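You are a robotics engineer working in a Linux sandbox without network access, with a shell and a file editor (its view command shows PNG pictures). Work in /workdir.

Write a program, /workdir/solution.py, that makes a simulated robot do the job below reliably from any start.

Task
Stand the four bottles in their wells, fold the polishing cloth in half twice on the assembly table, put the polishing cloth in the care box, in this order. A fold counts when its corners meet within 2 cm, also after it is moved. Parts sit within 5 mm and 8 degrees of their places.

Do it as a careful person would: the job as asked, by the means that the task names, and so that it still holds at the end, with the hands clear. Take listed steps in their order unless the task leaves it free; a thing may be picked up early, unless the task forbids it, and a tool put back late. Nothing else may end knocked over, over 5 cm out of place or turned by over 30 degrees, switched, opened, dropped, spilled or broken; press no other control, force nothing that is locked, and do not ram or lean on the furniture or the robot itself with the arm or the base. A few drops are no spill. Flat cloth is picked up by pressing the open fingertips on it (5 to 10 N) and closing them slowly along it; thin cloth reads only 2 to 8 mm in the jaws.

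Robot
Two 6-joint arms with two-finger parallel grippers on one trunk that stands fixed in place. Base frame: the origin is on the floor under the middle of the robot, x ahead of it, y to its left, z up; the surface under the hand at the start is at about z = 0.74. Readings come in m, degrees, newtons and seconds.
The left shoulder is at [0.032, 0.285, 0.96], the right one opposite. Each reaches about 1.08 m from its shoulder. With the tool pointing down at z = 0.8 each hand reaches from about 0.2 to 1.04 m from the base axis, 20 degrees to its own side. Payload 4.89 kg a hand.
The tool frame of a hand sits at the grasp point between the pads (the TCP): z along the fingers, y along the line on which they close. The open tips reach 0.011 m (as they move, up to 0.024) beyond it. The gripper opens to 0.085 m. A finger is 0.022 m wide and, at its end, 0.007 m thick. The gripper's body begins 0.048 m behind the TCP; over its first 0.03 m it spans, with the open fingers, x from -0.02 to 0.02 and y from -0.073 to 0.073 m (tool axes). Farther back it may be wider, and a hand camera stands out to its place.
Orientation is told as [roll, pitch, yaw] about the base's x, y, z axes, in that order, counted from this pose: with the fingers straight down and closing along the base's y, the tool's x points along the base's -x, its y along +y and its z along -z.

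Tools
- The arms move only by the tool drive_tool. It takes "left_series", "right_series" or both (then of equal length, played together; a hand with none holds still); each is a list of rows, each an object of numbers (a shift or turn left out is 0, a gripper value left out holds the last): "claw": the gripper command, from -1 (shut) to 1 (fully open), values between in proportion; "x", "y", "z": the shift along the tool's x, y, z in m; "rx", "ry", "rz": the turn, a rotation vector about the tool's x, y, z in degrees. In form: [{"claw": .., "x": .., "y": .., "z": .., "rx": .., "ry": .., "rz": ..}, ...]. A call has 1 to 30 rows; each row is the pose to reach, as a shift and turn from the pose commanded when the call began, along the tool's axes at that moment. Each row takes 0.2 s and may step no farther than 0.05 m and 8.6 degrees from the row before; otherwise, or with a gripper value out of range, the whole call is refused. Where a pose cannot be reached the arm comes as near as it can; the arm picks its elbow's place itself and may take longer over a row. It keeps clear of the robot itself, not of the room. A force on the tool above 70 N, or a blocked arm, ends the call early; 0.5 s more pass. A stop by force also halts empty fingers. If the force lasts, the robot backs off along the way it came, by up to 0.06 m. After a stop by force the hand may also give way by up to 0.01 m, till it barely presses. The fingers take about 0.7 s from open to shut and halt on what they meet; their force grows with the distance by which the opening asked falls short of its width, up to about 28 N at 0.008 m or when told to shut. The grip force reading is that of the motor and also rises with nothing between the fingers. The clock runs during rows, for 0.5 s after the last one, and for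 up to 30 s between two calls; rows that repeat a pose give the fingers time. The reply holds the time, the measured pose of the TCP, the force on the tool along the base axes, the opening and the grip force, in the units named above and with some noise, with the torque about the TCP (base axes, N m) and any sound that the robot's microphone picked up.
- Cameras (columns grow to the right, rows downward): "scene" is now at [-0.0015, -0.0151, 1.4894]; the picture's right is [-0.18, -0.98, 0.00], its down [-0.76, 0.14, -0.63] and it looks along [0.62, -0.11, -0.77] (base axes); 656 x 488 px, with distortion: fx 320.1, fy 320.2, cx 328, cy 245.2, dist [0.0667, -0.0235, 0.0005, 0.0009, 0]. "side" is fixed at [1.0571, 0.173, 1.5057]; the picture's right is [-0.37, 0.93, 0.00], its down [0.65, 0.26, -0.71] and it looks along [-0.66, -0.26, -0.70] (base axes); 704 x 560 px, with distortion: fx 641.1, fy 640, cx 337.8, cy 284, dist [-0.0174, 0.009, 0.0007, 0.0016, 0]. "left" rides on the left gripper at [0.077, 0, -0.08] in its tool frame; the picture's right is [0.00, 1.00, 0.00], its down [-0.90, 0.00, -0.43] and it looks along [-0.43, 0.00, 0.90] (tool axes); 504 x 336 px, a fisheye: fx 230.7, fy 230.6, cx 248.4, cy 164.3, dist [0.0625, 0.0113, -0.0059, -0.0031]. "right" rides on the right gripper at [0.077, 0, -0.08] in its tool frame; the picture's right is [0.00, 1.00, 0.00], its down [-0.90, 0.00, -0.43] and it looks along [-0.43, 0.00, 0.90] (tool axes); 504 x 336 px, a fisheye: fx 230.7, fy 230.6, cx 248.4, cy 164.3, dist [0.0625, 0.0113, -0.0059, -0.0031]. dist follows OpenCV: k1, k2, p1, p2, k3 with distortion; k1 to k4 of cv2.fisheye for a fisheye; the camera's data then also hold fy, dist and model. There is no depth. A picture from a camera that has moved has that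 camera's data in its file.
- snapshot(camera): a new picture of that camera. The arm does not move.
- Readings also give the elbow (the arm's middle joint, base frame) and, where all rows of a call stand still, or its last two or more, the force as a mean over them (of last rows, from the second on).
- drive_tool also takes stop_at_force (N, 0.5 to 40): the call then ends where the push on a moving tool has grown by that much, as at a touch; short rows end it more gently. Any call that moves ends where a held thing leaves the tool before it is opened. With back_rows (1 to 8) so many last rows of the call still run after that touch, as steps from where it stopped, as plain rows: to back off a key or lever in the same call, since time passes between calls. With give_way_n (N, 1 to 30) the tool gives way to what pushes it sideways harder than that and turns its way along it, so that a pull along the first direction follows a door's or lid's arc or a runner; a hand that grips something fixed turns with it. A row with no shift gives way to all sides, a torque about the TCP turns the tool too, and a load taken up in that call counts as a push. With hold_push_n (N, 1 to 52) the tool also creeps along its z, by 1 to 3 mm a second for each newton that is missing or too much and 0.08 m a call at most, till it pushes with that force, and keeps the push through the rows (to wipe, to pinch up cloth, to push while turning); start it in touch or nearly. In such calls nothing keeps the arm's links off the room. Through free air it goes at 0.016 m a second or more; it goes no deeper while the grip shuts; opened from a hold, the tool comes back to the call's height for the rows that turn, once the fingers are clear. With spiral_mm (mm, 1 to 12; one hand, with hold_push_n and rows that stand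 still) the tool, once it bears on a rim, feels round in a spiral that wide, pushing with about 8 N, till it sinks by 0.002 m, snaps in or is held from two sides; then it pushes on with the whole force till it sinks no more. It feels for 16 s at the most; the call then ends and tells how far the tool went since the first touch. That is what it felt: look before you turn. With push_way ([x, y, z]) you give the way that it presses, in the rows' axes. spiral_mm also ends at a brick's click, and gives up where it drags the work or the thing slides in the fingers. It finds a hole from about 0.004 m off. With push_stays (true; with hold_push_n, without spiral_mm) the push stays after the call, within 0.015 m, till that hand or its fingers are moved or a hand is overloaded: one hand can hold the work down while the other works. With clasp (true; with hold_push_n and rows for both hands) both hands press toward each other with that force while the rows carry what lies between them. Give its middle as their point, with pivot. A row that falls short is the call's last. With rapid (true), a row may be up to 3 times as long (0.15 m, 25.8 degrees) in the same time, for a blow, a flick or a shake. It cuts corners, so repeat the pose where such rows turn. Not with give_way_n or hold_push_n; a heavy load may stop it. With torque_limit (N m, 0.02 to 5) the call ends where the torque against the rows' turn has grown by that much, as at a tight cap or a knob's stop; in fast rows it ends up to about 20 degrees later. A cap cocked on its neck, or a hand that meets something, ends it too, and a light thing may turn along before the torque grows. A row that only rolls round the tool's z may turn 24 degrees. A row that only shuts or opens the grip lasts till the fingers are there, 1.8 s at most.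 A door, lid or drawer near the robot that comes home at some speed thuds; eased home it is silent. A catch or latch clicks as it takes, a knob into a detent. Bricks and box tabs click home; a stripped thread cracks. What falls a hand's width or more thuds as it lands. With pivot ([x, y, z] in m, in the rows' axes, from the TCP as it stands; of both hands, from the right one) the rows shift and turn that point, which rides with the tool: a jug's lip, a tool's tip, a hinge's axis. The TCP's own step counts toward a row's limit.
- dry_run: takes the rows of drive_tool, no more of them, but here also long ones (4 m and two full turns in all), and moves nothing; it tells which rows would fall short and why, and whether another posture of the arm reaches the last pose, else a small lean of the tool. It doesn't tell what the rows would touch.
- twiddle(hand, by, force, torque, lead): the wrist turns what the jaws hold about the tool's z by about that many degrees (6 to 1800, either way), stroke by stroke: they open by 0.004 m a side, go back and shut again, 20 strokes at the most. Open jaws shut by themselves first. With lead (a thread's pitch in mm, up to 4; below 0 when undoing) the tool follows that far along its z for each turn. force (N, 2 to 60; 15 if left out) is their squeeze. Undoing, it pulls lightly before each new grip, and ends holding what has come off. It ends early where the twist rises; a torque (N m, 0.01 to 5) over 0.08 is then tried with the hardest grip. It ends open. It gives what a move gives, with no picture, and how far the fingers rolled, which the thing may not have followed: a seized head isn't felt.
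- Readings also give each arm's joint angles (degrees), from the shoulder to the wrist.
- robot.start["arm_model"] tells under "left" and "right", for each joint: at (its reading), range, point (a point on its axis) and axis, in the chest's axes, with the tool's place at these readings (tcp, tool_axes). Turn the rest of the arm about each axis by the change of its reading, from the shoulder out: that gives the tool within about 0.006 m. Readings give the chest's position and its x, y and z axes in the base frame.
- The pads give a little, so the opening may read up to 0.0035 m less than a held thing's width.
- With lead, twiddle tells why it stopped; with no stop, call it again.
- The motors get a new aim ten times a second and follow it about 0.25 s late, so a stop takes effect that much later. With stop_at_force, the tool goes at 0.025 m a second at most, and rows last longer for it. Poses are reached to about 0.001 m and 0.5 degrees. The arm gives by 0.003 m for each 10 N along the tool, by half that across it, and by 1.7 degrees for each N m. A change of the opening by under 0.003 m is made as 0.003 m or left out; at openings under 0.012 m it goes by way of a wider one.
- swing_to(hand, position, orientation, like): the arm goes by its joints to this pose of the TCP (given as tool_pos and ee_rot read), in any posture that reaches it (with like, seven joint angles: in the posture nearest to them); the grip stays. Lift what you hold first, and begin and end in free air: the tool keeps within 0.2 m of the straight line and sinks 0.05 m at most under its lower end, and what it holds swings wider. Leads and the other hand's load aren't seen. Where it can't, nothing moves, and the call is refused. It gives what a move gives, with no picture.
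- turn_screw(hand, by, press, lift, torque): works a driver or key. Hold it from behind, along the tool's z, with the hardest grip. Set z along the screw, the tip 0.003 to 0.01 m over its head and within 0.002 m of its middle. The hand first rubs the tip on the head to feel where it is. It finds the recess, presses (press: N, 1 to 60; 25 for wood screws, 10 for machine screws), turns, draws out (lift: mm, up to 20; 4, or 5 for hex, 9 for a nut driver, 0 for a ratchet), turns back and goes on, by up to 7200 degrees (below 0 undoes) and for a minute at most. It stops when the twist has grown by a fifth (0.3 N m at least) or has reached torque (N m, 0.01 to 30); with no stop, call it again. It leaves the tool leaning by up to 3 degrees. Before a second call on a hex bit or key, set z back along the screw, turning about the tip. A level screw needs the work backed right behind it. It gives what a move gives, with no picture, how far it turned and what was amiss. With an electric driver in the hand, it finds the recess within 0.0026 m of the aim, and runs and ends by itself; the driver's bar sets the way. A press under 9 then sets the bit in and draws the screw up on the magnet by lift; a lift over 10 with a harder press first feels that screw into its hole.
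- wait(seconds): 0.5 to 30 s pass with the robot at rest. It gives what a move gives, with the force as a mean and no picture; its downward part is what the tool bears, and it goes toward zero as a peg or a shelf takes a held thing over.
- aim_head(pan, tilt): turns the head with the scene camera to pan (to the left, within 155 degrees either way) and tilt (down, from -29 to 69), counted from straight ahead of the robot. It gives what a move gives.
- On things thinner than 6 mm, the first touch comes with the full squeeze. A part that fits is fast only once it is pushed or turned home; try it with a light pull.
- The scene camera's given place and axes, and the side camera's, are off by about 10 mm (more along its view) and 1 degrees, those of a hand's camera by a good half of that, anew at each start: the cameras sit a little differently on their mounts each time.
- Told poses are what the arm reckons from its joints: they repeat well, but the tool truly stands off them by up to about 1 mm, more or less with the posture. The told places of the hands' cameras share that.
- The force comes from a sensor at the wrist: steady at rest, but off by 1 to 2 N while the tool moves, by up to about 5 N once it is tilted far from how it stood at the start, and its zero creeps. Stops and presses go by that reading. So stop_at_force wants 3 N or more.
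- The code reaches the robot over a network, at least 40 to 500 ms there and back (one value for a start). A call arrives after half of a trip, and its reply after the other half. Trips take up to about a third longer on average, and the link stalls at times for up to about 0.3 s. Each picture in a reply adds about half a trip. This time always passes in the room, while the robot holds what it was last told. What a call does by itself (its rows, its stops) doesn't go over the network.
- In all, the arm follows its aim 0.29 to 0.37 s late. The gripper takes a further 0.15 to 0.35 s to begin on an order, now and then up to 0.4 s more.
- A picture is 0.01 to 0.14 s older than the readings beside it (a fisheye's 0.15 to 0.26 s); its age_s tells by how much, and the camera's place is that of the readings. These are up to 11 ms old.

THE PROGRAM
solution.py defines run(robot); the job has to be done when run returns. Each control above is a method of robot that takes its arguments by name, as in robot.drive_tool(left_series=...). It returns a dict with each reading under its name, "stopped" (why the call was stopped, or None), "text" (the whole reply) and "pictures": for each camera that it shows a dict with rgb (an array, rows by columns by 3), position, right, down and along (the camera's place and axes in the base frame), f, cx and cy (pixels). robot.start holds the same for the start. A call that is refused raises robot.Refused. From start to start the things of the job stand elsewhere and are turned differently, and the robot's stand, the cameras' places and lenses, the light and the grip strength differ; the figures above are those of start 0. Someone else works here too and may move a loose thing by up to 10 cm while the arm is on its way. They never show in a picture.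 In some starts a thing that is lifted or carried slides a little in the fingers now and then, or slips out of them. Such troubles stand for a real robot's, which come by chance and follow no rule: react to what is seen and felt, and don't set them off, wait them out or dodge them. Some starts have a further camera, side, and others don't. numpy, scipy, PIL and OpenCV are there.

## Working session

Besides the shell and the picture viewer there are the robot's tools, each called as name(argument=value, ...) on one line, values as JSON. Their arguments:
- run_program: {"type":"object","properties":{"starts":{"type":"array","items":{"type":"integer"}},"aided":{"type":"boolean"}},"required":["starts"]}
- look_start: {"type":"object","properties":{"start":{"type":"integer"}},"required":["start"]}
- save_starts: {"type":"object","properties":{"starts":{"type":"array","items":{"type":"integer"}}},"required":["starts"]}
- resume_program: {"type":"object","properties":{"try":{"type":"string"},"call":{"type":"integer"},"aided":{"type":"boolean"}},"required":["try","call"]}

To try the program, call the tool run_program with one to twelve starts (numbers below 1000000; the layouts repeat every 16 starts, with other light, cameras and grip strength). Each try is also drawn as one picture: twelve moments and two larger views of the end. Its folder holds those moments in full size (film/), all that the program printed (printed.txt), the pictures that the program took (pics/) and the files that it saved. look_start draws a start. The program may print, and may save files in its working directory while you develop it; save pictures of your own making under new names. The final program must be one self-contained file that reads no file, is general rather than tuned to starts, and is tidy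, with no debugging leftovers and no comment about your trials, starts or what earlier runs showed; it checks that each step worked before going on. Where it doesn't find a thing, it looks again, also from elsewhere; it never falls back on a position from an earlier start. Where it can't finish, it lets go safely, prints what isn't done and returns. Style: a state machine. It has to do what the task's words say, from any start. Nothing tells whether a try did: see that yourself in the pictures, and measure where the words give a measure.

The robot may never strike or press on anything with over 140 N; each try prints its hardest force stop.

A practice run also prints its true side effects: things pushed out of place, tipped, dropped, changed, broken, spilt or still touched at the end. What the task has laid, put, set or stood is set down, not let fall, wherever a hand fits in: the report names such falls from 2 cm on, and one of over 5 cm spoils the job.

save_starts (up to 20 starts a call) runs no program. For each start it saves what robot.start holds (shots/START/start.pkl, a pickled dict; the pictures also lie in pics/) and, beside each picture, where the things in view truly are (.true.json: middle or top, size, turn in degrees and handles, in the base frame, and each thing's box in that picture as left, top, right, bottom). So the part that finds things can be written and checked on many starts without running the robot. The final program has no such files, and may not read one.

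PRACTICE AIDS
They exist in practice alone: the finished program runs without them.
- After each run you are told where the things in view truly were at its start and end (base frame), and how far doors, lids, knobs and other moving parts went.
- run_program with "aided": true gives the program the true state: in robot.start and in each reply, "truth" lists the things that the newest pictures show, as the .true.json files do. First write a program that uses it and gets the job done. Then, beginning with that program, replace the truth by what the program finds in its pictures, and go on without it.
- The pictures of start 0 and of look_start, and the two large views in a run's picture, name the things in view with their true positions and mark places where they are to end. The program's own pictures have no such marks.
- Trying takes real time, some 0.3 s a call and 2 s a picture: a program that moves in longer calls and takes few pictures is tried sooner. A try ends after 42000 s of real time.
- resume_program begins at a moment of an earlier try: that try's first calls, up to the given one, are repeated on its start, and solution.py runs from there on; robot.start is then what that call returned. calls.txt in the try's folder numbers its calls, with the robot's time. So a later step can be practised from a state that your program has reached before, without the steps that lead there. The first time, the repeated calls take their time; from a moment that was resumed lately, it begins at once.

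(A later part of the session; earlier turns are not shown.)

run_program(starts=[39,40,41,43,46,47,49,52], aided=true)

```text
start 39: the program ran to its end; ended at 295 s after 177 calls; force stops 0; side effects: none; picture: runs/071_start39/film.png
truly, at the start (base frame, m): sealer bottle middle [0.451, -0.116, 0.761], turned -1.0 degrees; cleaner bottle middle [0.661, -0.225, 0.814], turned -149.0 degrees; polish bottle middle [0.589, -0.226, 0.799], turned -54.0 degrees; filler bottle middle [0.432, -0.234, 0.793], turned 35.0 degrees; polishing cloth middle [0.572, -0.025, 0.764], its own corners [[0.618, 0.059, 0.744], [0.591, -0.042, 0.742], [0.462, 0.035, 0.743], [0.678, -0.058, 0.752]], 22% lying open; assembly table top [0.71, -0.24, 0.74], turned -90.0 degrees; care box top [0.484, -0.435, 0.756], turned -90.0 degrees; care box middle [0.52, -0.435, 0.774], turned -90.0 degrees; care kit board middle [0.52, -0.38, 0.746], turned -90.0 degrees
truly, at the end (base frame, m): sealer bottle middle [0.637, -0.352, 0.81], turned -11.0 degrees; cleaner bottle middle [0.637, -0.412, 0.818], turned -129.0 degrees; polish bottle middle [0.638, -0.47, 0.803], turned -55.0 degrees; filler bottle middle [0.636, -0.522, 0.797], turned 45.0 degrees; polishing cloth middle [0.478, -0.414, 0.769], its own corners [[0.414, -0.337, 0.78], [0.404, -0.332, 0.759], [0.412, -0.326, 0.766], [0.414, -0.329, 0.772]], 28% lying open; assembly table top [0.71, -0.24, 0.74], turned -90.0 degrees; care box top [0.484, -0.435, 0.756], turned -90.0 degrees; care box middle [0.52, -0.435, 0.774], turned -90.0 degrees; care kit board middle [0.52, -0.38, 0.746], turned -90.0 degrees
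w6.5 CLOTH (458 67 48) (436 125 3) (444 127 9) (445 118 34) open 0.28 top 0.802
  == fold2 c0-c1 [ 20. -11.  21.] c3-c1 [ 8. -4. 12.] c2-c1 [7. 3. 5.] max 23 CLOTH (456 114 24) (436 125 3) (443 128 8) (444 121 15) open 0.28 top 0.795
    lower [array([438., 129.])]
[ 1476 real, t 251.2, call 153, pic 50] inspect_cloth 
    seen ('(420 -20) (584 -40) (597 130) (440 130)', array([165., 170., 157., 151.])) area 0.0264 CLOTH (456 114 24) (436 125 3) (443 128 8) (444 121 15) open 0.28 top 0.796
[ 1491 real, t 255.1, call 156, pic 52] check_box 
[ 1513 real, t 262.4, call 159, pic 53] stow_cloth 
    pinch call 164 pic 54 r(512 -24 31)F(2.7 -0.5 16.7)w12.7 CLOTH (456 94 29) (435 110 3) (442 114 8) (444 106 15) open 0.25 top 0.789
    carry call 165 pic 54 r(487 -464 82)F(-0.5 0.5 -2.6)w10.8 CLOTH (414 -371 43) (403 -364 19) (410 -353 24) (412 -362 31) open 0.22 top 0.831
    carry call 166 pic 54 r(487 -475 64)F(0.4 -1.3 -0.3)w10.8 CLOTH (415 -373 43) (403 -365 19) (410 -353 24) (413 -363 31) open 0.23 top 0.813
  ==  c0-c1 [11. -9. 22.] c3-c1 [ 9.  2. 12.] c2-c1 [ 7. 11.  5.] max 20 CLOTH (414 -373 41) (403 -364 19) (410 -353 24) (412 -362 31) open 0.28 top 0.795
[ 1746 real, t 281.2, call 168, pic 54] square_cloth 
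      sq r(556 -436 236)F(0.9 0.4 -0.5)w85.2 CLOTH (414 -373 41) (403 -364 19) (410 -353 24) (412 -362 31) open 0.28 top 0.795 [0.483, -0.442, 0.769] [0.484, -0.435, 0.756]
    rect [175. 168.] area 0.0271 outside -0.0264 True
  == box c0-c1 [11. -9. 22.] c3-c1 [ 9.  2. 12.] c2-c1 [ 7. 11.  5.] max 20 CLOTH (414 -373 41) (403 -364 19) (410 -353 24) (412 -362 31) open 0.28 top 0.795
      sq r(444 -387 89)F(0.0 -1.0 0.0)w0.0 CLOTH (414 -373 41) (403 -364 19) (410 -353 24) (412 -362 31) open 0.28 top 0.795 [0.483, -0.442, 0.769] [0.484, -0.435, 0.756]
      sq r(444 -351 55)F(-0.2 -1.6 2.5)w0.0 CLOTH (418 -336 38) (404 -332 19) (412 -325 26) (415 -330 31) open 0.27 top 0.793 [0.478, -0.413, 0.768] [0.484, -0.435, 0.756]
      sq r(444 -350 89)F(-0.3 0.5 -0.7)w0.0 CLOTH (414 -337 40) (404 -332 19) (412 -326 26) (414 -329 32) open 0.28 top 0.794 [0.478, -0.414, 0.769] [0.484, -0.435, 0.756]
[ 1808 real, t 289.6, call 173, pic 55] check_result 
    rect [175. 171.] area 0.0269 outside -0.0039 True
  == box c0-c1 [10. -5. 21.] c3-c1 [10.  3. 13.] c2-c1 [8. 6. 7.] max 11 CLOTH (414 -337 40) (404 -332 19) (412 -326 26) (414 -329 32) open 0.28 top 0.794
[ 1817 real, t 291.9, call 175, pic 56] finish 
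[ 1817 real, t 291.9, call 175, pic 56] free_hands 
Done.

start 40: the program ran to its end; ended at 272 s after 163 calls; force stops 0; side effects: none; picture: runs/071_start40/film.png
truly, at the start (base frame, m): sealer bottle middle [0.524, -0.221, 0.806], turned -132.0 degrees; cleaner bottle middle [0.693, -0.215, 0.814], turned -55.0 degrees; polish bottle middle [0.613, -0.273, 0.799], turned -37.0 degrees; filler bottle middle [0.438, -0.213, 0.793], turned -34.0 degrees; polishing cloth middle [0.567, -0.041, 0.765], its own corners [[0.618, 0.04, 0.744], [0.584, -0.06, 0.742], [0.465, 0.023, 0.744], [0.671, -0.08, 0.751]], 21% lying open; assembly table top [0.76, -0.24, 0.74], turned -90.0 degrees; care box top [0.534, -0.435, 0.756], turned -90.0 degrees; care kit board middle [0.57, -0.38, 0.746], turned -90.0 degrees; care box middle [0.57, -0.435, 0.774], turned -90.0 degrees
truly, at the end (base frame, m): sealer bottle middle [0.687, -0.35, 0.81], turned -122.0 degrees; cleaner bottle middle [0.687, -0.41, 0.818], turned -35.0 degrees; polish bottle middle [0.687, -0.47, 0.803], turned -37.0 degrees; filler bottle middle [0.687, -0.518, 0.797], turned -24.0 degrees; polishing cloth middle [0.54, 0.015, 0.751], its own corners [[0.424, -0.085, 0.744], [0.47, 0.11, 0.743], [0.472, 0.116, 0.748], [0.483, 0.117, 0.755]], 37% lying open; assembly table top [0.76, -0.24, 0.74], turned -90.0 degrees; care box top [0.534, -0.434, 0.756], turned -90.0 degrees; care kit board middle [0.57, -0.38, 0.746], turned -90.0 degrees; care box middle [0.57, -0.434, 0.774], turned -90.0 degrees
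471 127 9) (485 -189 21) open 0.53 top 0.765
second_fold: the fingers have not all the layers of the cloth's edge
[ 1034 real, t 196.6, call 119, pic 40] recover 
[ 1034 real, t 196.6, call 119, pic 40] free_hands 
[ 1050 real, t 197.7, call 120, pic 40] put_cloth_down 
[ 1079 real, t 201.3, call 122, pic 40] find_cloth 
[ 1098 real, t 204.2, call 125, pic 42] inspect_cloth 
    seen ('(484 -198) (639 -180) (629 141) (473 131)', array([156., 321., 156., 328.])) area 0.0516 CLOTH (485 -197 3) (469 121 3) (471 127 9) (482 -189 12) open 0.53 top 0.763
[ 1112 real, t 208.2, call 128, pic 44] second_fold 
      play {} l(541 -176 33)F(-0.7 -8.7 19.3)w50.3 the left hand fell short
    pinch call 136 pic 45 l(540 -172 31)F(0.5 -0.1 1.1)w2.4 CLOTH (485 -197 3) (469 119 3) (471 125 9) (484 -191 23) open 0.52 top 0.765
  == fold1 c2-c1 [2. 6. 6.] c3-c0 [-1.  6. 20.] max 6 CLOTH (485 -197 3) (469 119 3) (471 125 9) (484 -191 23) open 0.52 top 0.765
second_fold: the fingers have not all the layers of the cloth's edge
[ 1183 real, t 222.9, call 136, pic 45] recover 
[ 1183 real, t 222.9, call 136, pic 45] free_hands 
[ 1201 real, t 224.1, call 137, pic 45] put_cloth_down 
[ 1228 real, t 227.6, call 139, pic 45] find_cloth 
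[ 1241 real, t 230.5, call 142, pic 47] inspect_cloth 
    seen ('(479 -195) (639 -183) (631 140) (473 129)', array([160., 323., 158., 323.])) area 0.0519 CLOTH (485 -197 3) (469 119 3) (471 125 9) (480 -192 12) open 0.53 top 0.763
[ 1256 real, t 234.5, call 145, pic 49] second_fold 
    pinch call 153 pic 50 l(541 -170 28)F(-1.5 -0.9 16.5)w11.2 CLOTH (487 -197 3) (470 111 3) (472 117 9) (488 -197 9) open 0.51 top 0.767
    carry call 154 pic 50 l(538 -39 134)F(0.9 -0.2 -0.4)w3.7 CLOTH (485 -197 3) (470 110 3) (472 116 9) (502 -85 124) open 0.42 top 0.870
    carry call 156 pic 51 l(535 98 39)F(1.8 0.7 -0.5)w3.7 CLOTH (425 -85 4) (470 110 3) (472 116 9) (497 54 51) open 0.36 top 0.791
  == fold2 c3-c1 [13.  7. 12.] c3-c2 [11.  1.  7.] c2-c1 [2. 6. 5.] max 15 CLOTH (424 -85 4) (470 110 3) (472 116 8) (483 117 15) open 0.37 top 0.781
    lower [array([472., 121.])]
[ 1510 real, t 261.8, call 158, pic 51] inspect_cloth 
    seen None area 0.0347 CLOTH (424 -85 4) (470 110 3) (472 116 8) (483 117 15) open 0.37 top 0.781
[ 1528 real, t 266.0, call 161, pic 53] drag_cloth 
   DEV STOP
[ 1528 real, t 266.0, call 161, pic 53] finish 
[ 1528 real, t 266.0, call 161, pic 53] free_hands 
Not done: the cloth is not folded twice; the cloth is not in the care box

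start 41: the program ran to its end; ended at 290 s after 160 calls; force stops 0; side effects: none; picture: runs/071_start41/film.png
truly, at the start (base frame, m): sealer bottle middle [0.487, -0.223, 0.806], turned -108.0 degrees; cleaner bottle middle [0.642, -0.2, 0.814], turned -90.0 degrees; polish bottle middle [0.57, -0.208, 0.799], turned -80.0 degrees; filler bottle middle [0.383, -0.109, 0.754], turned 0.0 degrees; polishing cloth middle [0.514, 0.013, 0.765], its own corners [[0.541, 0.105, 0.744], [0.536, 0.0, 0.742], [0.398, 0.048, 0.744], [0.625, 0.004, 0.751]], 21% lying open; assembly table top [0.71, -0.19, 0.74], turned -90.0 degrees; care box top [0.484, -0.385, 0.756], turned -90.0 degrees; care box middle [0.52, -0.385, 0.774], turned -90.0 degrees; care kit board middle [0.52, -0.33, 0.746], turned -90.0 degrees; purple t-shirt middle [0.687, -0.758, 0.784], its own corners (two of the hem, then the upper outer ends) [[0.695, -0.852, 0.743], [0.669, -0.748, 0.742], [0.816, -0.839, 0.752], [0.628, -0.827, 0.741]], the middle of its top edge [0.719, -0.648, 0.745], 12% lying open
truly, at the end (base frame, m): sealer bottle middle [0.636, -0.304, 0.81], turned -102.0 degrees; cleaner bottle middle [0.636, -0.362, 0.818], turned -80.0 degrees; polish bottle middle [0.636, -0.421, 0.803], turned -89.0 degrees; filler bottle middle [0.636, -0.471, 0.797], turned -73.0 degrees; polishing cloth middle [0.48, -0.356, 0.769], its own corners [[0.415, -0.276, 0.781], [0.412, -0.275, 0.759], [0.418, -0.276, 0.765], [0.419, -0.275, 0.773]], 27% lying open; assembly table top [0.71, -0.19, 0.74], turned -90.0 degrees; care box top [0.484, -0.385, 0.756], turned -90.0 degrees; care box middle [0.52, -0.385, 0.774], turned -90.0 degrees; care kit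 board middle [0.52, -0.33, 0.746], turned -90.0 degrees
 44)F(1.0 0.7 -0.4)w6.4 CLOTH (437 139 44) (413 196 3) (417 196 9) (420 192 36) open 0.27 top 0.797
  == fold2 c0-c1 [15. -1. 22.] c3-c1 [ 3. -1. 14.] c2-c1 [4. 0. 6.] max 15 CLOTH (428 195 25) (413 196 3) (417 196 9) (416 195 17) open 0.27 top 0.779
    lower [array([414., 202.])]
[ 1473 real, t 240.8, call 136, pic 44] inspect_cloth 
    seen ('(407 46) (572 47) (572 206) (414 197)', array([165., 159., 158., 152.])) area 0.0253 CLOTH (428 195 25) (413 196 3) (417 196 9) (416 195 17) open 0.27 top 0.779
[ 1492 real, t 245.1, call 139, pic 46] check_box 
[ 1513 real, t 252.6, call 142, pic 47] stow_cloth 
    pinch call 147 pic 48 r(500 59 31)F(-1.1 -2.8 17.9)w12.8 CLOTH (432 181 29) (414 184 3) (419 185 9) (418 183 16) open 0.25 top 0.782
    carry call 148 pic 48 r(489 -414 82)F(-0.1 2.0 1.1)w10.9 CLOTH (414 -315 43) (410 -314 19) (416 -309 24) (417 -310 31) open 0.21 top 0.834
    carry call 149 pic 48 r(489 -424 64)F(0.6 0.6 0.4)w10.9 CLOTH (415 -316 43) (410 -314 19) (416 -309 24) (417 -310 31) open 0.22 top 0.814
  ==  c0-c1 [ 3. -3. 24.] c3-c1 [ 7.  4. 12.] c2-c1 [6. 5. 5.] max 9 CLOTH (413 -317 43) (410 -314 19) (416 -309 24) (417 -310 31) open 0.27 top 0.794
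[ 1769 real, t 273.9, call 151, pic 48] square_cloth 
      sq r(557 -386 236)F(0.9 0.7 1.5)w85.1 CLOTH (413 -317 43) (410 -314 19) (416 -309 24) (417 -310 31) open 0.27 top 0.794 [0.485, -0.394, 0.769] [0.484, -0.385, 0.756]
    rect [166. 163.] area 0.0255 outside -0.0252 True
  == box c0-c1 [ 3. -3. 24.] c3-c1 [ 7.  4. 12.] c2-c1 [6. 5. 5.] max 9 CLOTH (413 -317 43) (410 -314 19) (416 -309 24) (417 -310 31) open 0.27 top 0.794
      sq r(447 -344 90)F(0.1 -0.2 0.6)w0.0 CLOTH (413 -317 43) (410 -314 19) (416 -309 24) (417 -310 31) open 0.27 top 0.794 [0.485, -0.394, 0.769] [0.484, -0.385, 0.756]
      sq r(448 -300 55)F(0.1 -1.2 3.1)w0.0 CLOTH (415 -277 41) (412 -276 19) (418 -275 25) (419 -275 33) open 0.27 top 0.791 [0.48, -0.356, 0.768] [0.484, -0.385, 0.756]
      sq r(447 -300 89)F(1.1 0.4 0.0)w0.0 CLOTH (415 -276 41) (412 -275 19) (418 -276 25) (419 -275 33) open 0.27 top 0.792 [0.48, -0.356, 0.769] [0.484, -0.385, 0.756]
[ 1840 real, t 283.6, call 156, pic 49] check_result 
    rect [168. 165.] area 0.0255 outside 0.0000 True
  == box c0-c1 [ 3. -1. 22.] c3-c1 [ 7.  0. 14.] c2-c1 [ 6. -1.  6.] max 7 CLOTH (415 -276 41) (412 -275 19) (418 -276 25) (419 -275 33) open 0.27 top 0.792
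[ 1850 real, t 286.1, call 158, pic 50] finish 
[ 1850 real, t 286.1, call 158, pic 50] free_hands 
Done.

start 43: the program ran to its end; ended at 303 s after 174 calls; force stops 0; side effects: none; picture: runs/071_start43/film.png
truly, at the start (base frame, m): sealer bottle middle [0.676, -0.107, 0.806], turned 94.0 degrees; cleaner bottle middle [0.567, 0.052, 0.765], turned 178.0 degrees; polish bottle middle [0.401, 0.009, 0.757], turned 0.0 degrees; filler bottle middle [0.563, -0.137, 0.793], turned 61.0 degrees; polishing cloth middle [0.539, 0.174, 0.765], its own corners [[0.616, 0.23, 0.744], [0.548, 0.15, 0.742], [0.468, 0.272, 0.744], [0.622, 0.099, 0.751]], 21% lying open; assembly table top [0.71, -0.09, 0.74], turned -90.0 degrees; care box top [0.484, -0.285, 0.756], turned -90.0 degrees; care box middle [0.52, -0.285, 0.774], turned -90.0 degrees; care kit board middle [0.52, -0.23, 0.746], turned -90.0 degrees
truly, at the end (base frame, m): sealer bottle middle [0.637, -0.203, 0.81], turned 104.0 degrees; cleaner bottle middle [0.637, -0.262, 0.818], turned 103.0 degrees; polish bottle middle [0.637, -0.32, 0.803], turned -145.0 degrees; filler bottle middle [0.637, -0.371, 0.797], turned 75.0 degrees; polishing cloth middle [0.483, -0.26, 0.769], its own corners [[0.412, -0.176, 0.778], [0.424, -0.179, 0.759], [0.425, -0.175, 0.764], [0.427, -0.175, 0.77]], 27% lying open; assembly table top [0.71, -0.09, 0.74], turned -90.0 degrees; care box top [0.484, -0.285, 0.756], turned -90.0 degrees; care box middle [0.52, -0.285, 0.774], turned -90.0 degrees; care kit board middle [0.52, -0.23, 0.746], turned -90.0 degrees; purple t-shirt middle [0.687, -0.658, 0.784], its own corners (two of the hem, then the upper outer ends) [[0.695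, -0.752, 0.743], [0.669, -0.648, 0.742], [0.816, -0.739, 0.752], [0.628, -0.727, 0.741]], the middle of its top edge [0.719, -0.548, 0.745], 12% lying open
0.2)w6.8 CLOTH (432 231 50) (425 286 3) (423 288 9) (428 285 33) open 0.28 top 0.800
  == fold2 c0-c1 [ 1. -5. 19.] c3-c1 [-1.  1. 12.] c2-c1 [-2.  1.  6.] max 7 CLOTH (426 282 22) (425 287 3) (423 288 9) (424 288 15) open 0.28 top 0.778
    lower [array([422., 291.])]
[ 1540 real, t 256.4, call 149, pic 47] inspect_cloth 
    seen ('(411 134) (574 139) (584 292) (420 287)', array([163., 153., 164., 154.])) area 0.0251 CLOTH (426 282 22) (425 287 3) (423 288 9) (424 288 15) open 0.28 top 0.778
[ 1558 real, t 260.9, call 152, pic 49] check_box 
[ 1582 real, t 268.2, call 155, pic 50] stow_cloth 
    pinch call 161 pic 51 r(505 151 32)F(0.0 3.2 14.2)w16.8 CLOTH (427 267 24) (426 272 3) (424 273 9) (425 273 15) open 0.24 top 0.783
    carry call 162 pic 51 r(488 -314 83)F(1.1 0.4 -0.1)w12.0 CLOTH (416 -213 38) (423 -221 19) (424 -216 24) (425 -212 30) open 0.19 top 0.835
    carry call 163 pic 51 r(489 -324 65)F(0.5 -0.3 0.7)w12.0 CLOTH (417 -213 39) (423 -221 19) (424 -216 24) (426 -213 30) open 0.21 top 0.815
  ==  c0-c1 [-12.   0.  19.] c3-c1 [ 3.  8. 11.] c2-c1 [1. 5. 5.] max 17 CLOTH (411 -221 38) (423 -221 19) (424 -216 24) (426 -213 30) open 0.27 top 0.791
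[ 1838 real, t 288.4, call 165, pic 51] square_cloth 
      sq r(556 -284 235)F(0.5 0.1 0.0)w85.2 CLOTH (411 -221 38) (423 -221 19) (424 -216 24) (426 -213 30) open 0.27 top 0.792 [0.487, -0.303, 0.769] [0.484, -0.285, 0.756]
    rect [163. 172.] area 0.0258 outside -0.0115 True
  == box c0-c1 [-12.   0.  19.] c3-c1 [ 3.  8. 11.] c2-c1 [1. 5. 5.] max 17 CLOTH (411 -221 38) (423 -221 19) (424 -216 24) (426 -213 30) open 0.27 top 0.792
      sq r(447 -248 89)F(0.4 0.0 0.1)w0.0 CLOTH (411 -221 38) (423 -221 19) (424 -216 24) (426 -213 30) open 0.27 top 0.792 [0.487, -0.303, 0.769] [0.484, -0.285, 0.756]
      sq r(447 -199 55)F(0.1 -3.0 3.2)w0.0 CLOTH (412 -176 38) (424 -179 18) (425 -175 24) (427 -174 30) open 0.27 top 0.791 [0.483, -0.259, 0.769] [0.484, -0.285, 0.756]
      sq r(446 -198 89)F(0.3 -0.3 -0.2)w0.0 CLOTH (412 -176 38) (424 -179 19) (425 -175 24) (427 -175 30) open 0.27 top 0.791 [0.483, -0.26, 0.769] [0.484, -0.285, 0.756]
[ 1906 real, t 297.4, call 170, pic 52] check_result 
    rect [160. 176.] area 0.0260 outside 0.0003 True
  == box c0-c1 [-12.   3.  19.] c3-c1 [ 3.  4. 11.] c2-c1 [1. 4. 5.] max 15 CLOTH (412 -176 38) (424 -179 19) (425 -175 24) (427 -175 30) open 0.27 top 0.791
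[ 1917 real, t 299.9, call 172, pic 53] finish 
[ 1917 real, t 299.9, call 172, pic 53] free_hands 
Done.

start 46: the program ran to its end; ended at 329 s after 171 calls; force stops 0; side effects: none; picture: runs/071_start46/film.png
truly, at the start (base frame, m): sealer bottle middle [0.426, -0.113, 0.806], turned 90.0 degrees; cleaner bottle middle [0.623, -0.083, 0.814], turned 169.0 degrees; polish bottle middle [0.554, 0.018, 0.757], turned -179.0 degrees; filler bottle middle [0.487, -0.004, 0.754], turned -179.0 degrees; polishing cloth middle [0.577, 0.168, 0.765], its own corners [[0.631, 0.247, 0.744], [0.593, 0.149, 0.742], [0.478, 0.238, 0.744], [0.679, 0.125, 0.751]], 21% lying open; assembly table top [0.71, -0.09, 0.74], turned -90.0 degrees; care box top [0.484, -0.285, 0.756], turned -90.0 degrees; care box middle [0.52, -0.285, 0.774], turned -90.0 degrees; care kit board middle [0.52, -0.23, 0.746], turned -90.0 degrees; purple t-shirt middle [0.687, -0.658, 0.784], its own corners (two of the hem, then the upper outer ends) [[0.695, -0.752, 0.743], [0.669, -0.648, 0.742], [0.816, -0.739, 0.752], [0.628, -0.727, 0.741]], the middle of its top edge [0.719, -0.548, 0.745], 12% lying open
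truly, at the end (base frame, m): sealer bottle middle [0.637, -0.203, 0.81], turned 90.0 degrees; cleaner bottle middle [0.637, -0.262, 0.818], turned 180.0 degrees; polish bottle middle [0.637, -0.32, 0.803], turned 46.0 degrees; filler bottle middle [0.636, -0.37, 0.797], turned 39.0 degrees; polishing cloth middle [0.481, -0.26, 0.769], its own corners [[0.416, -0.176, 0.784], [0.417, -0.183, 0.759], [0.425, -0.176, 0.765], [0.425, -0.175, 0.772]], 27% lying open; assembly table top [0.71, -0.09, 0.74], turned -90.0 degrees; care box top [0.484, -0.285, 0.756], turned -90.0 degrees; care box middle [0.52, -0.285, 0.774], turned -90.0 degrees; care kit board middle [0.52, -0.23, 0.746], turned -90.0 degrees; purple t-shirt middle [0.687, -0.658, 0.784], its own corners (two of the hem, then the upper outer ends) [[0.695, -0.752, 0.743], [0.669, -0.648, 0.742], [0.816, -0.739, 0.752], [0.628, -0.727, 0.741]], the middle of its top edge [0.719, -0.548, 0.745], 12% lying open
.4 1.5)w6.9 CLOTH (424 226 44) (408 273 3) (412 278 7) (415 274 37) open 0.27 top 0.800
  == fold2 c0-c1 [12.  5. 22.] c3-c1 [ 6.  7. 12.] c2-c1 [4. 5. 5.] max 13 CLOTH (420 278 25) (408 273 3) (412 278 8) (414 280 15) open 0.27 top 0.780
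    lower [array([409., 283.])]
[ 1615 real, t 280.0, call 147, pic 47] inspect_cloth 
    seen ('(405 127) (569 133) (570 288) (412 280)', array([165., 155., 158., 154.])) area 0.0253 CLOTH (420 278 25) (408 273 3) (412 278 8) (414 280 15) open 0.27 top 0.780
[ 1636 real, t 284.5, call 150, pic 49] check_box 
[ 1660 real, t 292.5, call 153, pic 50] stow_cloth 
    pinch call 158 pic 51 r(500 141 29)F(-0.1 2.3 11.2)w27.1 CLOTH (422 268 26) (410 264 3) (414 269 8) (416 271 15) open 0.25 top 0.779
    carry call 159 pic 51 r(490 -320 85)F(-0.1 1.8 0.3)w9.2 CLOTH (417 -207 41) (417 -220 19) (424 -208 24) (423 -205 31) open 0.22 top 0.831
    carry call 160 pic 51 r(490 -330 66)F(-0.2 1.0 0.3)w9.2 CLOTH (417 -208 41) (417 -220 19) (424 -208 24) (423 -205 31) open 0.23 top 0.813
  ==  c0-c1 [-1. 10. 22.] c3-c1 [ 7. 15. 12.] c2-c1 [ 8. 12.  5.] max 17 CLOTH (415 -209 41) (416 -219 19) (424 -207 24) (423 -204 31) open 0.27 top 0.792
[ 1885 real, t 312.7, call 162, pic 51] square_cloth 
      sq r(557 -285 237)F(0.9 -0.1 -0.4)w85.1 CLOTH (415 -209 41) (416 -219 19) (424 -207 24) (423 -204 31) open 0.27 top 0.792 [0.485, -0.296, 0.769] [0.484, -0.285, 0.756]
    rect [166. 166.] area 0.0257 outside -0.0206 True
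  == box c0-c1 [-1. 10. 22.] c3-c1 [ 7. 15. 12.] c2-c1 [ 8. 12.  5.] max 17 CLOTH (415 -209 41) (416 -219 19) (424 -207 24) (423 -204 31) open 0.27 top 0.792
      sq r(452 -240 90)F(-0.1 0.2 0.3)w0.0 CLOTH (415 -209 41) (416 -219 19) (424 -207 24) (423 -204 31) open 0.27 top 0.792 [0.485, -0.296, 0.769] [0.484, -0.285, 0.756]
      sq r(453 -200 55)F(-0.2 -1.4 2.4)w0.0 CLOTH (416 -176 43) (417 -183 19) (425 -175 25) (425 -175 33) open 0.26 top 0.791 [0.481, -0.26, 0.768] [0.484, -0.285, 0.756]
      sq r(453 -199 90)F(-0.1 1.3 -0.2)w0.0 CLOTH (416 -176 44) (417 -183 19) (425 -176 25) (425 -175 32) open 0.27 top 0.792 [0.481, -0.26, 0.769] [0.484, -0.285, 0.756]
[ 1958 real, t 322.2, call 167, pic 52] check_result 
    rect [163. 169.] area 0.0260 outside 0.0004 True
  == box c0-c1 [-1.  7. 25.] c3-c1 [ 8.  8. 13.] c2-c1 [8. 7. 6.] max 11 CLOTH (416 -176 44) (417 -183 19) (425 -176 25) (425 -175 32) open 0.27 top 0.792
[ 1967 real, t 324.8, call 169, pic 53] finish 
[ 1967 real, t 324.8, call 169, pic 53] free_hands 
Done.

start 47: the program ran to its end; ended at 354 s after 170 calls; force stops 0; side effects: none; picture: runs/071_start47/film.png
truly, at the start (base frame, m): sealer bottle middle [0.593, -0.069, 0.761], turned -179.0 degrees; cleaner bottle middle [0.702, -0.196, 0.814], turned 83.0 degrees; polish bottle middle [0.519, -0.084, 0.757], turned 180.0 degrees; filler bottle middle [0.464, -0.177, 0.793], turned -70.0 degrees; polishing cloth middle [0.622, 0.039, 0.765], its own corners [[0.706, 0.086, 0.744], [0.629, 0.014, 0.742], [0.563, 0.144, 0.744], [0.696, -0.045, 0.751]], 21% lying open; assembly table top [0.76, -0.19, 0.74], turned -90.0 degrees; care box top [0.534, -0.385, 0.756], turned -90.0 degrees; care box middle [0.57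, -0.385, 0.774], turned -90.0 degrees; care kit board middle [0.57, -0.33, 0.746], turned -90.0 degrees
truly, at the end (base frame, m): sealer bottle middle [0.686, -0.302, 0.81], turned 98.0 degrees; cleaner bottle middle [0.687, -0.363, 0.818], turned 93.0 degrees; polish bottle middle [0.687, -0.42, 0.803], turned 153.0 degrees; filler bottle middle [0.686, -0.471, 0.797], turned -60.0 degrees; polishing cloth middle [0.533, -0.362, 0.769], its own corners [[0.473, -0.276, 0.779], [0.474, -0.278, 0.759], [0.48, -0.275, 0.766], [0.48, -0.275, 0.771]], 26% lying open; assembly table top [0.76, -0.19, 0.74], turned -90.0 degrees; care box top [0.534, -0.385, 0.756], turned -90.0 degrees; care box middle [0.57, -0.385, 0.774], turned -90.0 degrees; care kit board middle [0.57, -0.33, 0.746], turned -90.0 degrees
9 162 44)F(0.2 1.0 1.2)w6.7 CLOTH (481 143 47) (467 185 3) (467 188 8) (472 182 31) open 0.26 top 0.801
  == fold2 c0-c1 [12. -1. 21.] c3-c1 [ 4.  0. 12.] c2-c1 [1. 3. 5.] max 12 CLOTH (478 184 24) (466 185 3) (467 188 8) (470 185 15) open 0.26 top 0.779
    lower [array([467., 193.])]
[ 1735 real, t 301.9, call 146, pic 47] inspect_cloth 
    seen ('(463 39) (626 43) (627 194) (468 188)', array([163., 151., 159., 149.])) area 0.0249 CLOTH (478 184 24) (466 185 3) (467 188 8) (470 185 15) open 0.26 top 0.779
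[ 1756 real, t 306.3, call 149, pic 49] check_box 
[ 1783 real, t 314.9, call 152, pic 50] stow_cloth 
    pinch call 157 pic 51 r(557 50 33)F(1.8 2.7 14.1)w13.2 CLOTH (483 171 30) (470 174 3) (471 178 8) (474 174 14) open 0.25 top 0.781
    carry call 158 pic 51 r(540 -412 83)F(1.3 1.5 0.2)w9.7 CLOTH (474 -308 45) (475 -309 19) (480 -301 24) (481 -304 32) open 0.21 top 0.831
    carry call 159 pic 51 r(540 -423 65)F(0.5 1.0 1.1)w9.7 CLOTH (474 -311 45) (475 -309 19) (480 -301 24) (481 -306 32) open 0.22 top 0.813
  ==  c0-c1 [-1. -1. 26.] c3-c1 [ 6.  3. 13.] c2-c1 [5. 8. 5.] max 11 CLOTH (474 -310 45) (475 -309 19) (480 -301 24) (481 -306 32) open 0.26 top 0.794
[ 2020 real, t 337.1, call 161, pic 51] square_cloth 
      sq r(607 -385 236)F(0.8 1.4 0.0)w84.8 CLOTH (474 -310 45) (475 -309 19) (480 -301 24) (481 -306 32) open 0.26 top 0.794 [0.538, -0.395, 0.77] [0.534, -0.385, 0.756]
    rect [164. 166.] area 0.0257 outside -0.0157 True
  == box c0-c1 [-1. -1. 26.] c3-c1 [ 6.  3. 13.] c2-c1 [5. 8. 5.] max 11 CLOTH (474 -310 45) (475 -309 19) (480 -301 24) (481 -306 32) open 0.26 top 0.794
      sq r(509 -336 90)F(-0.2 1.5 1.1)w0.0 CLOTH (474 -310 45) (475 -309 19) (480 -301 24) (481 -306 32) open 0.26 top 0.794 [0.538, -0.395, 0.77] [0.534, -0.385, 0.756]
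      sq r(508 -299 55)F(-0.3 -1.4 2.9)w0.0 CLOTH (474 -276 39) (474 -278 19) (480 -275 26) (480 -275 32) open 0.26 top 0.794 [0.533, -0.361, 0.769] [0.534, -0.385, 0.756]
      sq r(508 -298 89)F(1.1 1.0 0.1)w0.0 CLOTH (473 -276 39) (474 -278 19) (480 -275 26) (480 -275 31) open 0.26 top 0.794 [0.533, -0.362, 0.769] [0.534, -0.385, 0.756]
[ 2093 real, t 347.1, call 166, pic 52] check_result 
    rect [167. 167.] area 0.0256 outside -0.0007 True
  == box c0-c1 [-1.  2. 20.] c3-c1 [ 6.  3. 12.] c2-c1 [6. 3. 7.] max 7 CLOTH (473 -276 39) (474 -278 19) (480 -275 26) (480 -275 31) open 0.26 top 0.794
[ 2102 real, t 349.7, call 168, pic 53] finish 
[ 2102 real, t 349.7, call 168, pic 53] free_hands 
Done.

start 49: the program ran to its end; ended at 301 s after 173 calls; force stops 0; side effects: none; picture: runs/071_start49/film.png
truly, at the start (base frame, m): sealer bottle middle [0.524, -0.165, 0.761], turned 179.0 degrees; cleaner bottle middle [0.713, -0.323, 0.814], turned 178.0 degrees; polish bottle middle [0.617, -0.257, 0.799], turned -32.0 degrees; filler bottle middle [0.737, -0.208, 0.754], turned 178.0 degrees; polishing cloth middle [0.565, -0.058, 0.765], its own corners [[0.62, 0.021, 0.744], [0.581, -0.077, 0.742], [0.466, 0.012, 0.744], [0.667, -0.101, 0.751]], 21% lying open; assembly table top [0.81, -0.29, 0.74], turned -90.0 degrees; care box top [0.584, -0.485, 0.756], turned -90.0 degrees; care box middle [0.62, -0.485, 0.774], turned -90.0 degrees; care kit board middle [0.62, -0.43, 0.746], turned -90.0 degrees
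truly, at the end (base frame, m): sealer bottle middle [0.736, -0.402, 0.81], turned -163.0 degrees; cleaner bottle middle [0.737, -0.462, 0.818], turned -162.0 degrees; polish bottle middle [0.737, -0.521, 0.803], turned -32.0 degrees; filler bottle middle [0.737, -0.57, 0.797], turned 64.0 degrees; polishing cloth middle [0.58, -0.459, 0.769], its own corners [[0.51, -0.379, 0.778], [0.52, -0.375, 0.759], [0.519, -0.376, 0.764], [0.523, -0.375, 0.77]], 26% lying open; assembly table top [0.81, -0.29, 0.74], turned -90.0 degrees; care box top [0.584, -0.485, 0.756], turned -90.0 degrees; care kit board middle [0.62, -0.43, 0.746], turned -90.0 degrees; care box middle [0.62, -0.485, 0.774], turned -90.0 degrees
(-1.4 -0.7 1.5)w6.3 CLOTH (530 32 44) (516 80 3) (512 80 8) (522 74 32) open 0.27 top 0.801
  == fold2 c0-c1 [ 7. -8. 20.] c3-c1 [ 3. -2. 11.] c2-c1 [-4.  0.  5.] max 14 CLOTH (523 72 23) (516 80 3) (512 80 8) (519 78 14) open 0.27 top 0.780
    lower [array([514.,  84.])]
[ 1559 real, t 254.0, call 149, pic 47] inspect_cloth 
    seen ('(511 -71) (676 -62) (676 93) (514 81)', array([165., 155., 162., 152.])) area 0.0249 CLOTH (523 72 23) (516 80 3) (512 80 8) (519 78 14) open 0.27 top 0.780
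[ 1576 real, t 258.2, call 152, pic 49] check_box 
[ 1600 real, t 266.0, call 155, pic 50] stow_cloth 
    pinch call 160 pic 51 r(608 -57 31)F(0.0 0.3 16.1)w11.6 CLOTH (527 58 28) (518 68 3) (515 68 8) (522 66 14) open 0.24 top 0.785
    carry call 161 pic 51 r(590 -512 84)F(-0.1 1.7 -0.7)w9.6 CLOTH (514 -414 41) (518 -406 19) (516 -406 25) (521 -408 31) open 0.20 top 0.831
    carry call 162 pic 51 r(590 -523 66)F(0.3 0.1 0.7)w9.6 CLOTH (515 -414 41) (518 -406 19) (516 -406 25) (521 -408 31) open 0.22 top 0.813
  ==  c0-c1 [ -8. -14.  19.] c3-c1 [ 3. -1. 12.] c2-c1 [-2.  0.  6.] max 17 CLOTH (510 -420 38) (518 -406 19) (516 -406 25) (521 -407 31) open 0.27 top 0.792
[ 1828 real, t 285.5, call 164, pic 51] square_cloth 
      sq r(657 -485 237)F(0.9 -0.6 0.1)w84.8 CLOTH (510 -420 38) (518 -406 19) (516 -406 25) (521 -407 31) open 0.27 top 0.792 [0.584, -0.493, 0.769] [0.584, -0.485, 0.756]
    rect [166. 166.] area 0.0259 outside -0.0220 True
  == box c0-c1 [ -8. -14.  19.] c3-c1 [ 3. -1. 12.] c2-c1 [-2.  0.  6.] max 17 CLOTH (510 -420 38) (518 -406 19) (516 -406 25) (521 -407 31) open 0.27 top 0.792
      sq r(548 -441 90)F(0.1 0.1 0.1)w0.0 CLOTH (510 -420 38) (518 -406 19) (516 -406 25) (521 -407 31) open 0.27 top 0.792 [0.584, -0.493, 0.769] [0.584, -0.485, 0.756]
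      sq r(548 -400 56)F(0.6 -1.8 1.6)w0.0 CLOTH (511 -380 37) (520 -375 19) (519 -375 24) (523 -375 30) open 0.26 top 0.790 [0.58, -0.458, 0.769] [0.584, -0.485, 0.756]
      sq r(548 -399 91)F(0.3 0.0 0.0)w0.0 CLOTH (510 -379 38) (520 -375 19) (519 -376 24) (523 -375 30) open 0.26 top 0.790 [0.58, -0.459, 0.769] [0.584, -0.485, 0.756]
[ 1892 real, t 294.3, call 169, pic 52] check_result 
    rect [165. 169.] area 0.0258 outside -0.0040 True
  == box c0-c1 [-10.  -4.  19.] c3-c1 [ 3.  0. 11.] c2-c1 [-1. -1.  5.] max 14 CLOTH (510 -379 38) (520 -375 19) (519 -376 24) (523 -375 30) open 0.26 top 0.790
[ 1904 real, t 296.7, call 171, pic 53] finish 
[ 1904 real, t 296.7, call 171, pic 53] free_hands 
Done.

start 52: the program ran to its end; ended at 423 s after 216 calls; force stops 0; side effects: none; picture: runs/071_start52/film.png
truly, at the start (base frame, m): sealer bottle middle [0.609, 0.035, 0.761], turned 179.0 degrees; cleaner bottle middle [0.823, -0.061, 0.765], turned -88.0 degrees; polish bottle middle [0.451, 0.014, 0.757], turned -3.0 degrees; filler bottle middle [0.504, -0.008, 0.754], turned 0.0 degrees; polishing cloth middle [0.617, 0.173, 0.765], its own corners [[0.682, 0.243, 0.744], [0.631, 0.151, 0.742], [0.529, 0.255, 0.744], [0.712, 0.115, 0.751]], 21% lying open; assembly table top [0.76, -0.09, 0.74], turned -90.0 degrees; care box top [0.534, -0.285, 0.756], turned -90.0 degrees; care box middle [0.57, -0.285, 0.774], turned -90.0 degrees; care kit board middle [0.57, -0.23, 0.746], turned -90.0 degrees
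truly, at the end (base frame, m): sealer bottle middle [0.687, -0.203, 0.81], turned 55.0 degrees; cleaner bottle middle [0.687, -0.262, 0.818], turned -128.0 degrees; polish bottle middle [0.688, -0.321, 0.803], turned -7.0 degrees; filler bottle middle [0.687, -0.37, 0.797], turned 4.0 degrees; polishing cloth middle [0.533, -0.259, 0.769], its own corners [[0.463, -0.178, 0.783], [0.468, -0.178, 0.759], [0.471, -0.176, 0.763], [0.476, -0.175, 0.769]], 26% lying open; assembly table top [0.76, -0.09, 0.74], turned -90.0 degrees; care box top [0.534, -0.285, 0.756], turned -90.0 degrees; care box middle [0.57, -0.285, 0.774], turned -90.0 degrees; care kit board middle [0.57, -0.23, 0.746], turned -90.0 degrees
0.2)w6.5 CLOTH (477 237 41) (466 282 3) (466 285 8) (474 284 29) open 0.27 top 0.802
  == fold2 c0-c1 [ 9. -2. 20.] c3-c1 [ 6.  5. 12.] c2-c1 [0. 3. 5.] max 10 CLOTH (475 280 23) (466 282 3) (466 285 8) (472 287 15) open 0.27 top 0.780
    lower [array([465., 290.])]
[ 2019 real, t 374.4, call 192, pic 56] inspect_cloth 
    seen ('(461 136) (624 137) (627 294) (466 287)', array([163., 157., 161., 151.])) area 0.0256 CLOTH (475 280 23) (466 282 3) (466 285 8) (472 287 15) open 0.27 top 0.780
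[ 2038 real, t 378.9, call 195, pic 58] check_box 
[ 2068 real, t 386.6, call 198, pic 59] stow_cloth 
    pinch call 203 pic 60 r(553 148 32)F(-2.9 3.1 14.4)w13.3 CLOTH (476 265 26) (466 266 3) (466 270 8) (472 272 15) open 0.23 top 0.783
    carry call 204 pic 60 r(539 -313 82)F(-0.3 -0.1 -1.2)w11.2 CLOTH (465 -212 41) (467 -214 19) (469 -211 24) (476 -207 31) open 0.20 top 0.834
    carry call 205 pic 60 r(538 -324 64)F(-0.3 -0.5 -0.2)w11.2 CLOTH (466 -214 41) (467 -214 19) (469 -212 24) (476 -208 31) open 0.21 top 0.818
  ==  c0-c1 [-6. -5. 21.] c3-c1 [ 9.  6. 12.] c2-c1 [2. 3. 5.] max 19 CLOTH (461 -219 40) (467 -214 19) (469 -211 24) (476 -208 31) open 0.27 top 0.792
[ 2286 real, t 407.0, call 207, pic 60] square_cloth 
      sq r(608 -285 235)F(-0.5 -1.2 -1.6)w85.3 CLOTH (461 -219 40) (467 -214 19) (469 -211 24) (476 -208 31) open 0.27 top 0.792 [0.537, -0.296, 0.769] [0.534, -0.285, 0.756]
    rect [165. 166.] area 0.0255 outside -0.0248 True
  == box c0-c1 [-6. -5. 21.] c3-c1 [ 9.  6. 12.] c2-c1 [2. 3. 5.] max 19 CLOTH (461 -219 40) (467 -214 19) (469 -211 24) (476 -208 31) open 0.27 top 0.792
      sq r(499 -242 89)F(0.5 -0.5 -0.7)w0.0 CLOTH (461 -219 40) (467 -214 19) (469 -211 24) (476 -208 31) open 0.27 top 0.792 [0.537, -0.296, 0.769] [0.534, -0.285, 0.756]
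      sq r(499 -200 55)F(0.6 -2.3 1.4)w0.0 CLOTH (467 -181 45) (468 -178 19) (471 -176 24) (476 -175 29) open 0.26 top 0.792 [0.534, -0.258, 0.769] [0.534, -0.285, 0.756]
      sq r(498 -199 89)F(0.2 0.3 -1.7)w0.0 CLOTH (463 -178 43) (468 -178 19) (471 -176 23) (476 -175 29) open 0.26 top 0.791 [0.533, -0.259, 0.769] [0.534, -0.285, 0.756]
[ 2346 real, t 416.3, call 212, pic 61] check_result 
    rect [160. 171.] area 0.0256 outside -0.0023 True
  == box c0-c1 [-5.  0. 24.] c3-c1 [ 8.  3. 10.] c2-c1 [3. 2. 4.] max 13 CLOTH (463 -178 43) (468 -178 19) (471 -176 23) (476 -175 29) open 0.26 top 0.791
[ 2355 real, t 418.8, call 214, pic 62] finish 
[ 2355 real, t 418.8, call 214, pic 62] free_hands 
Done.
```

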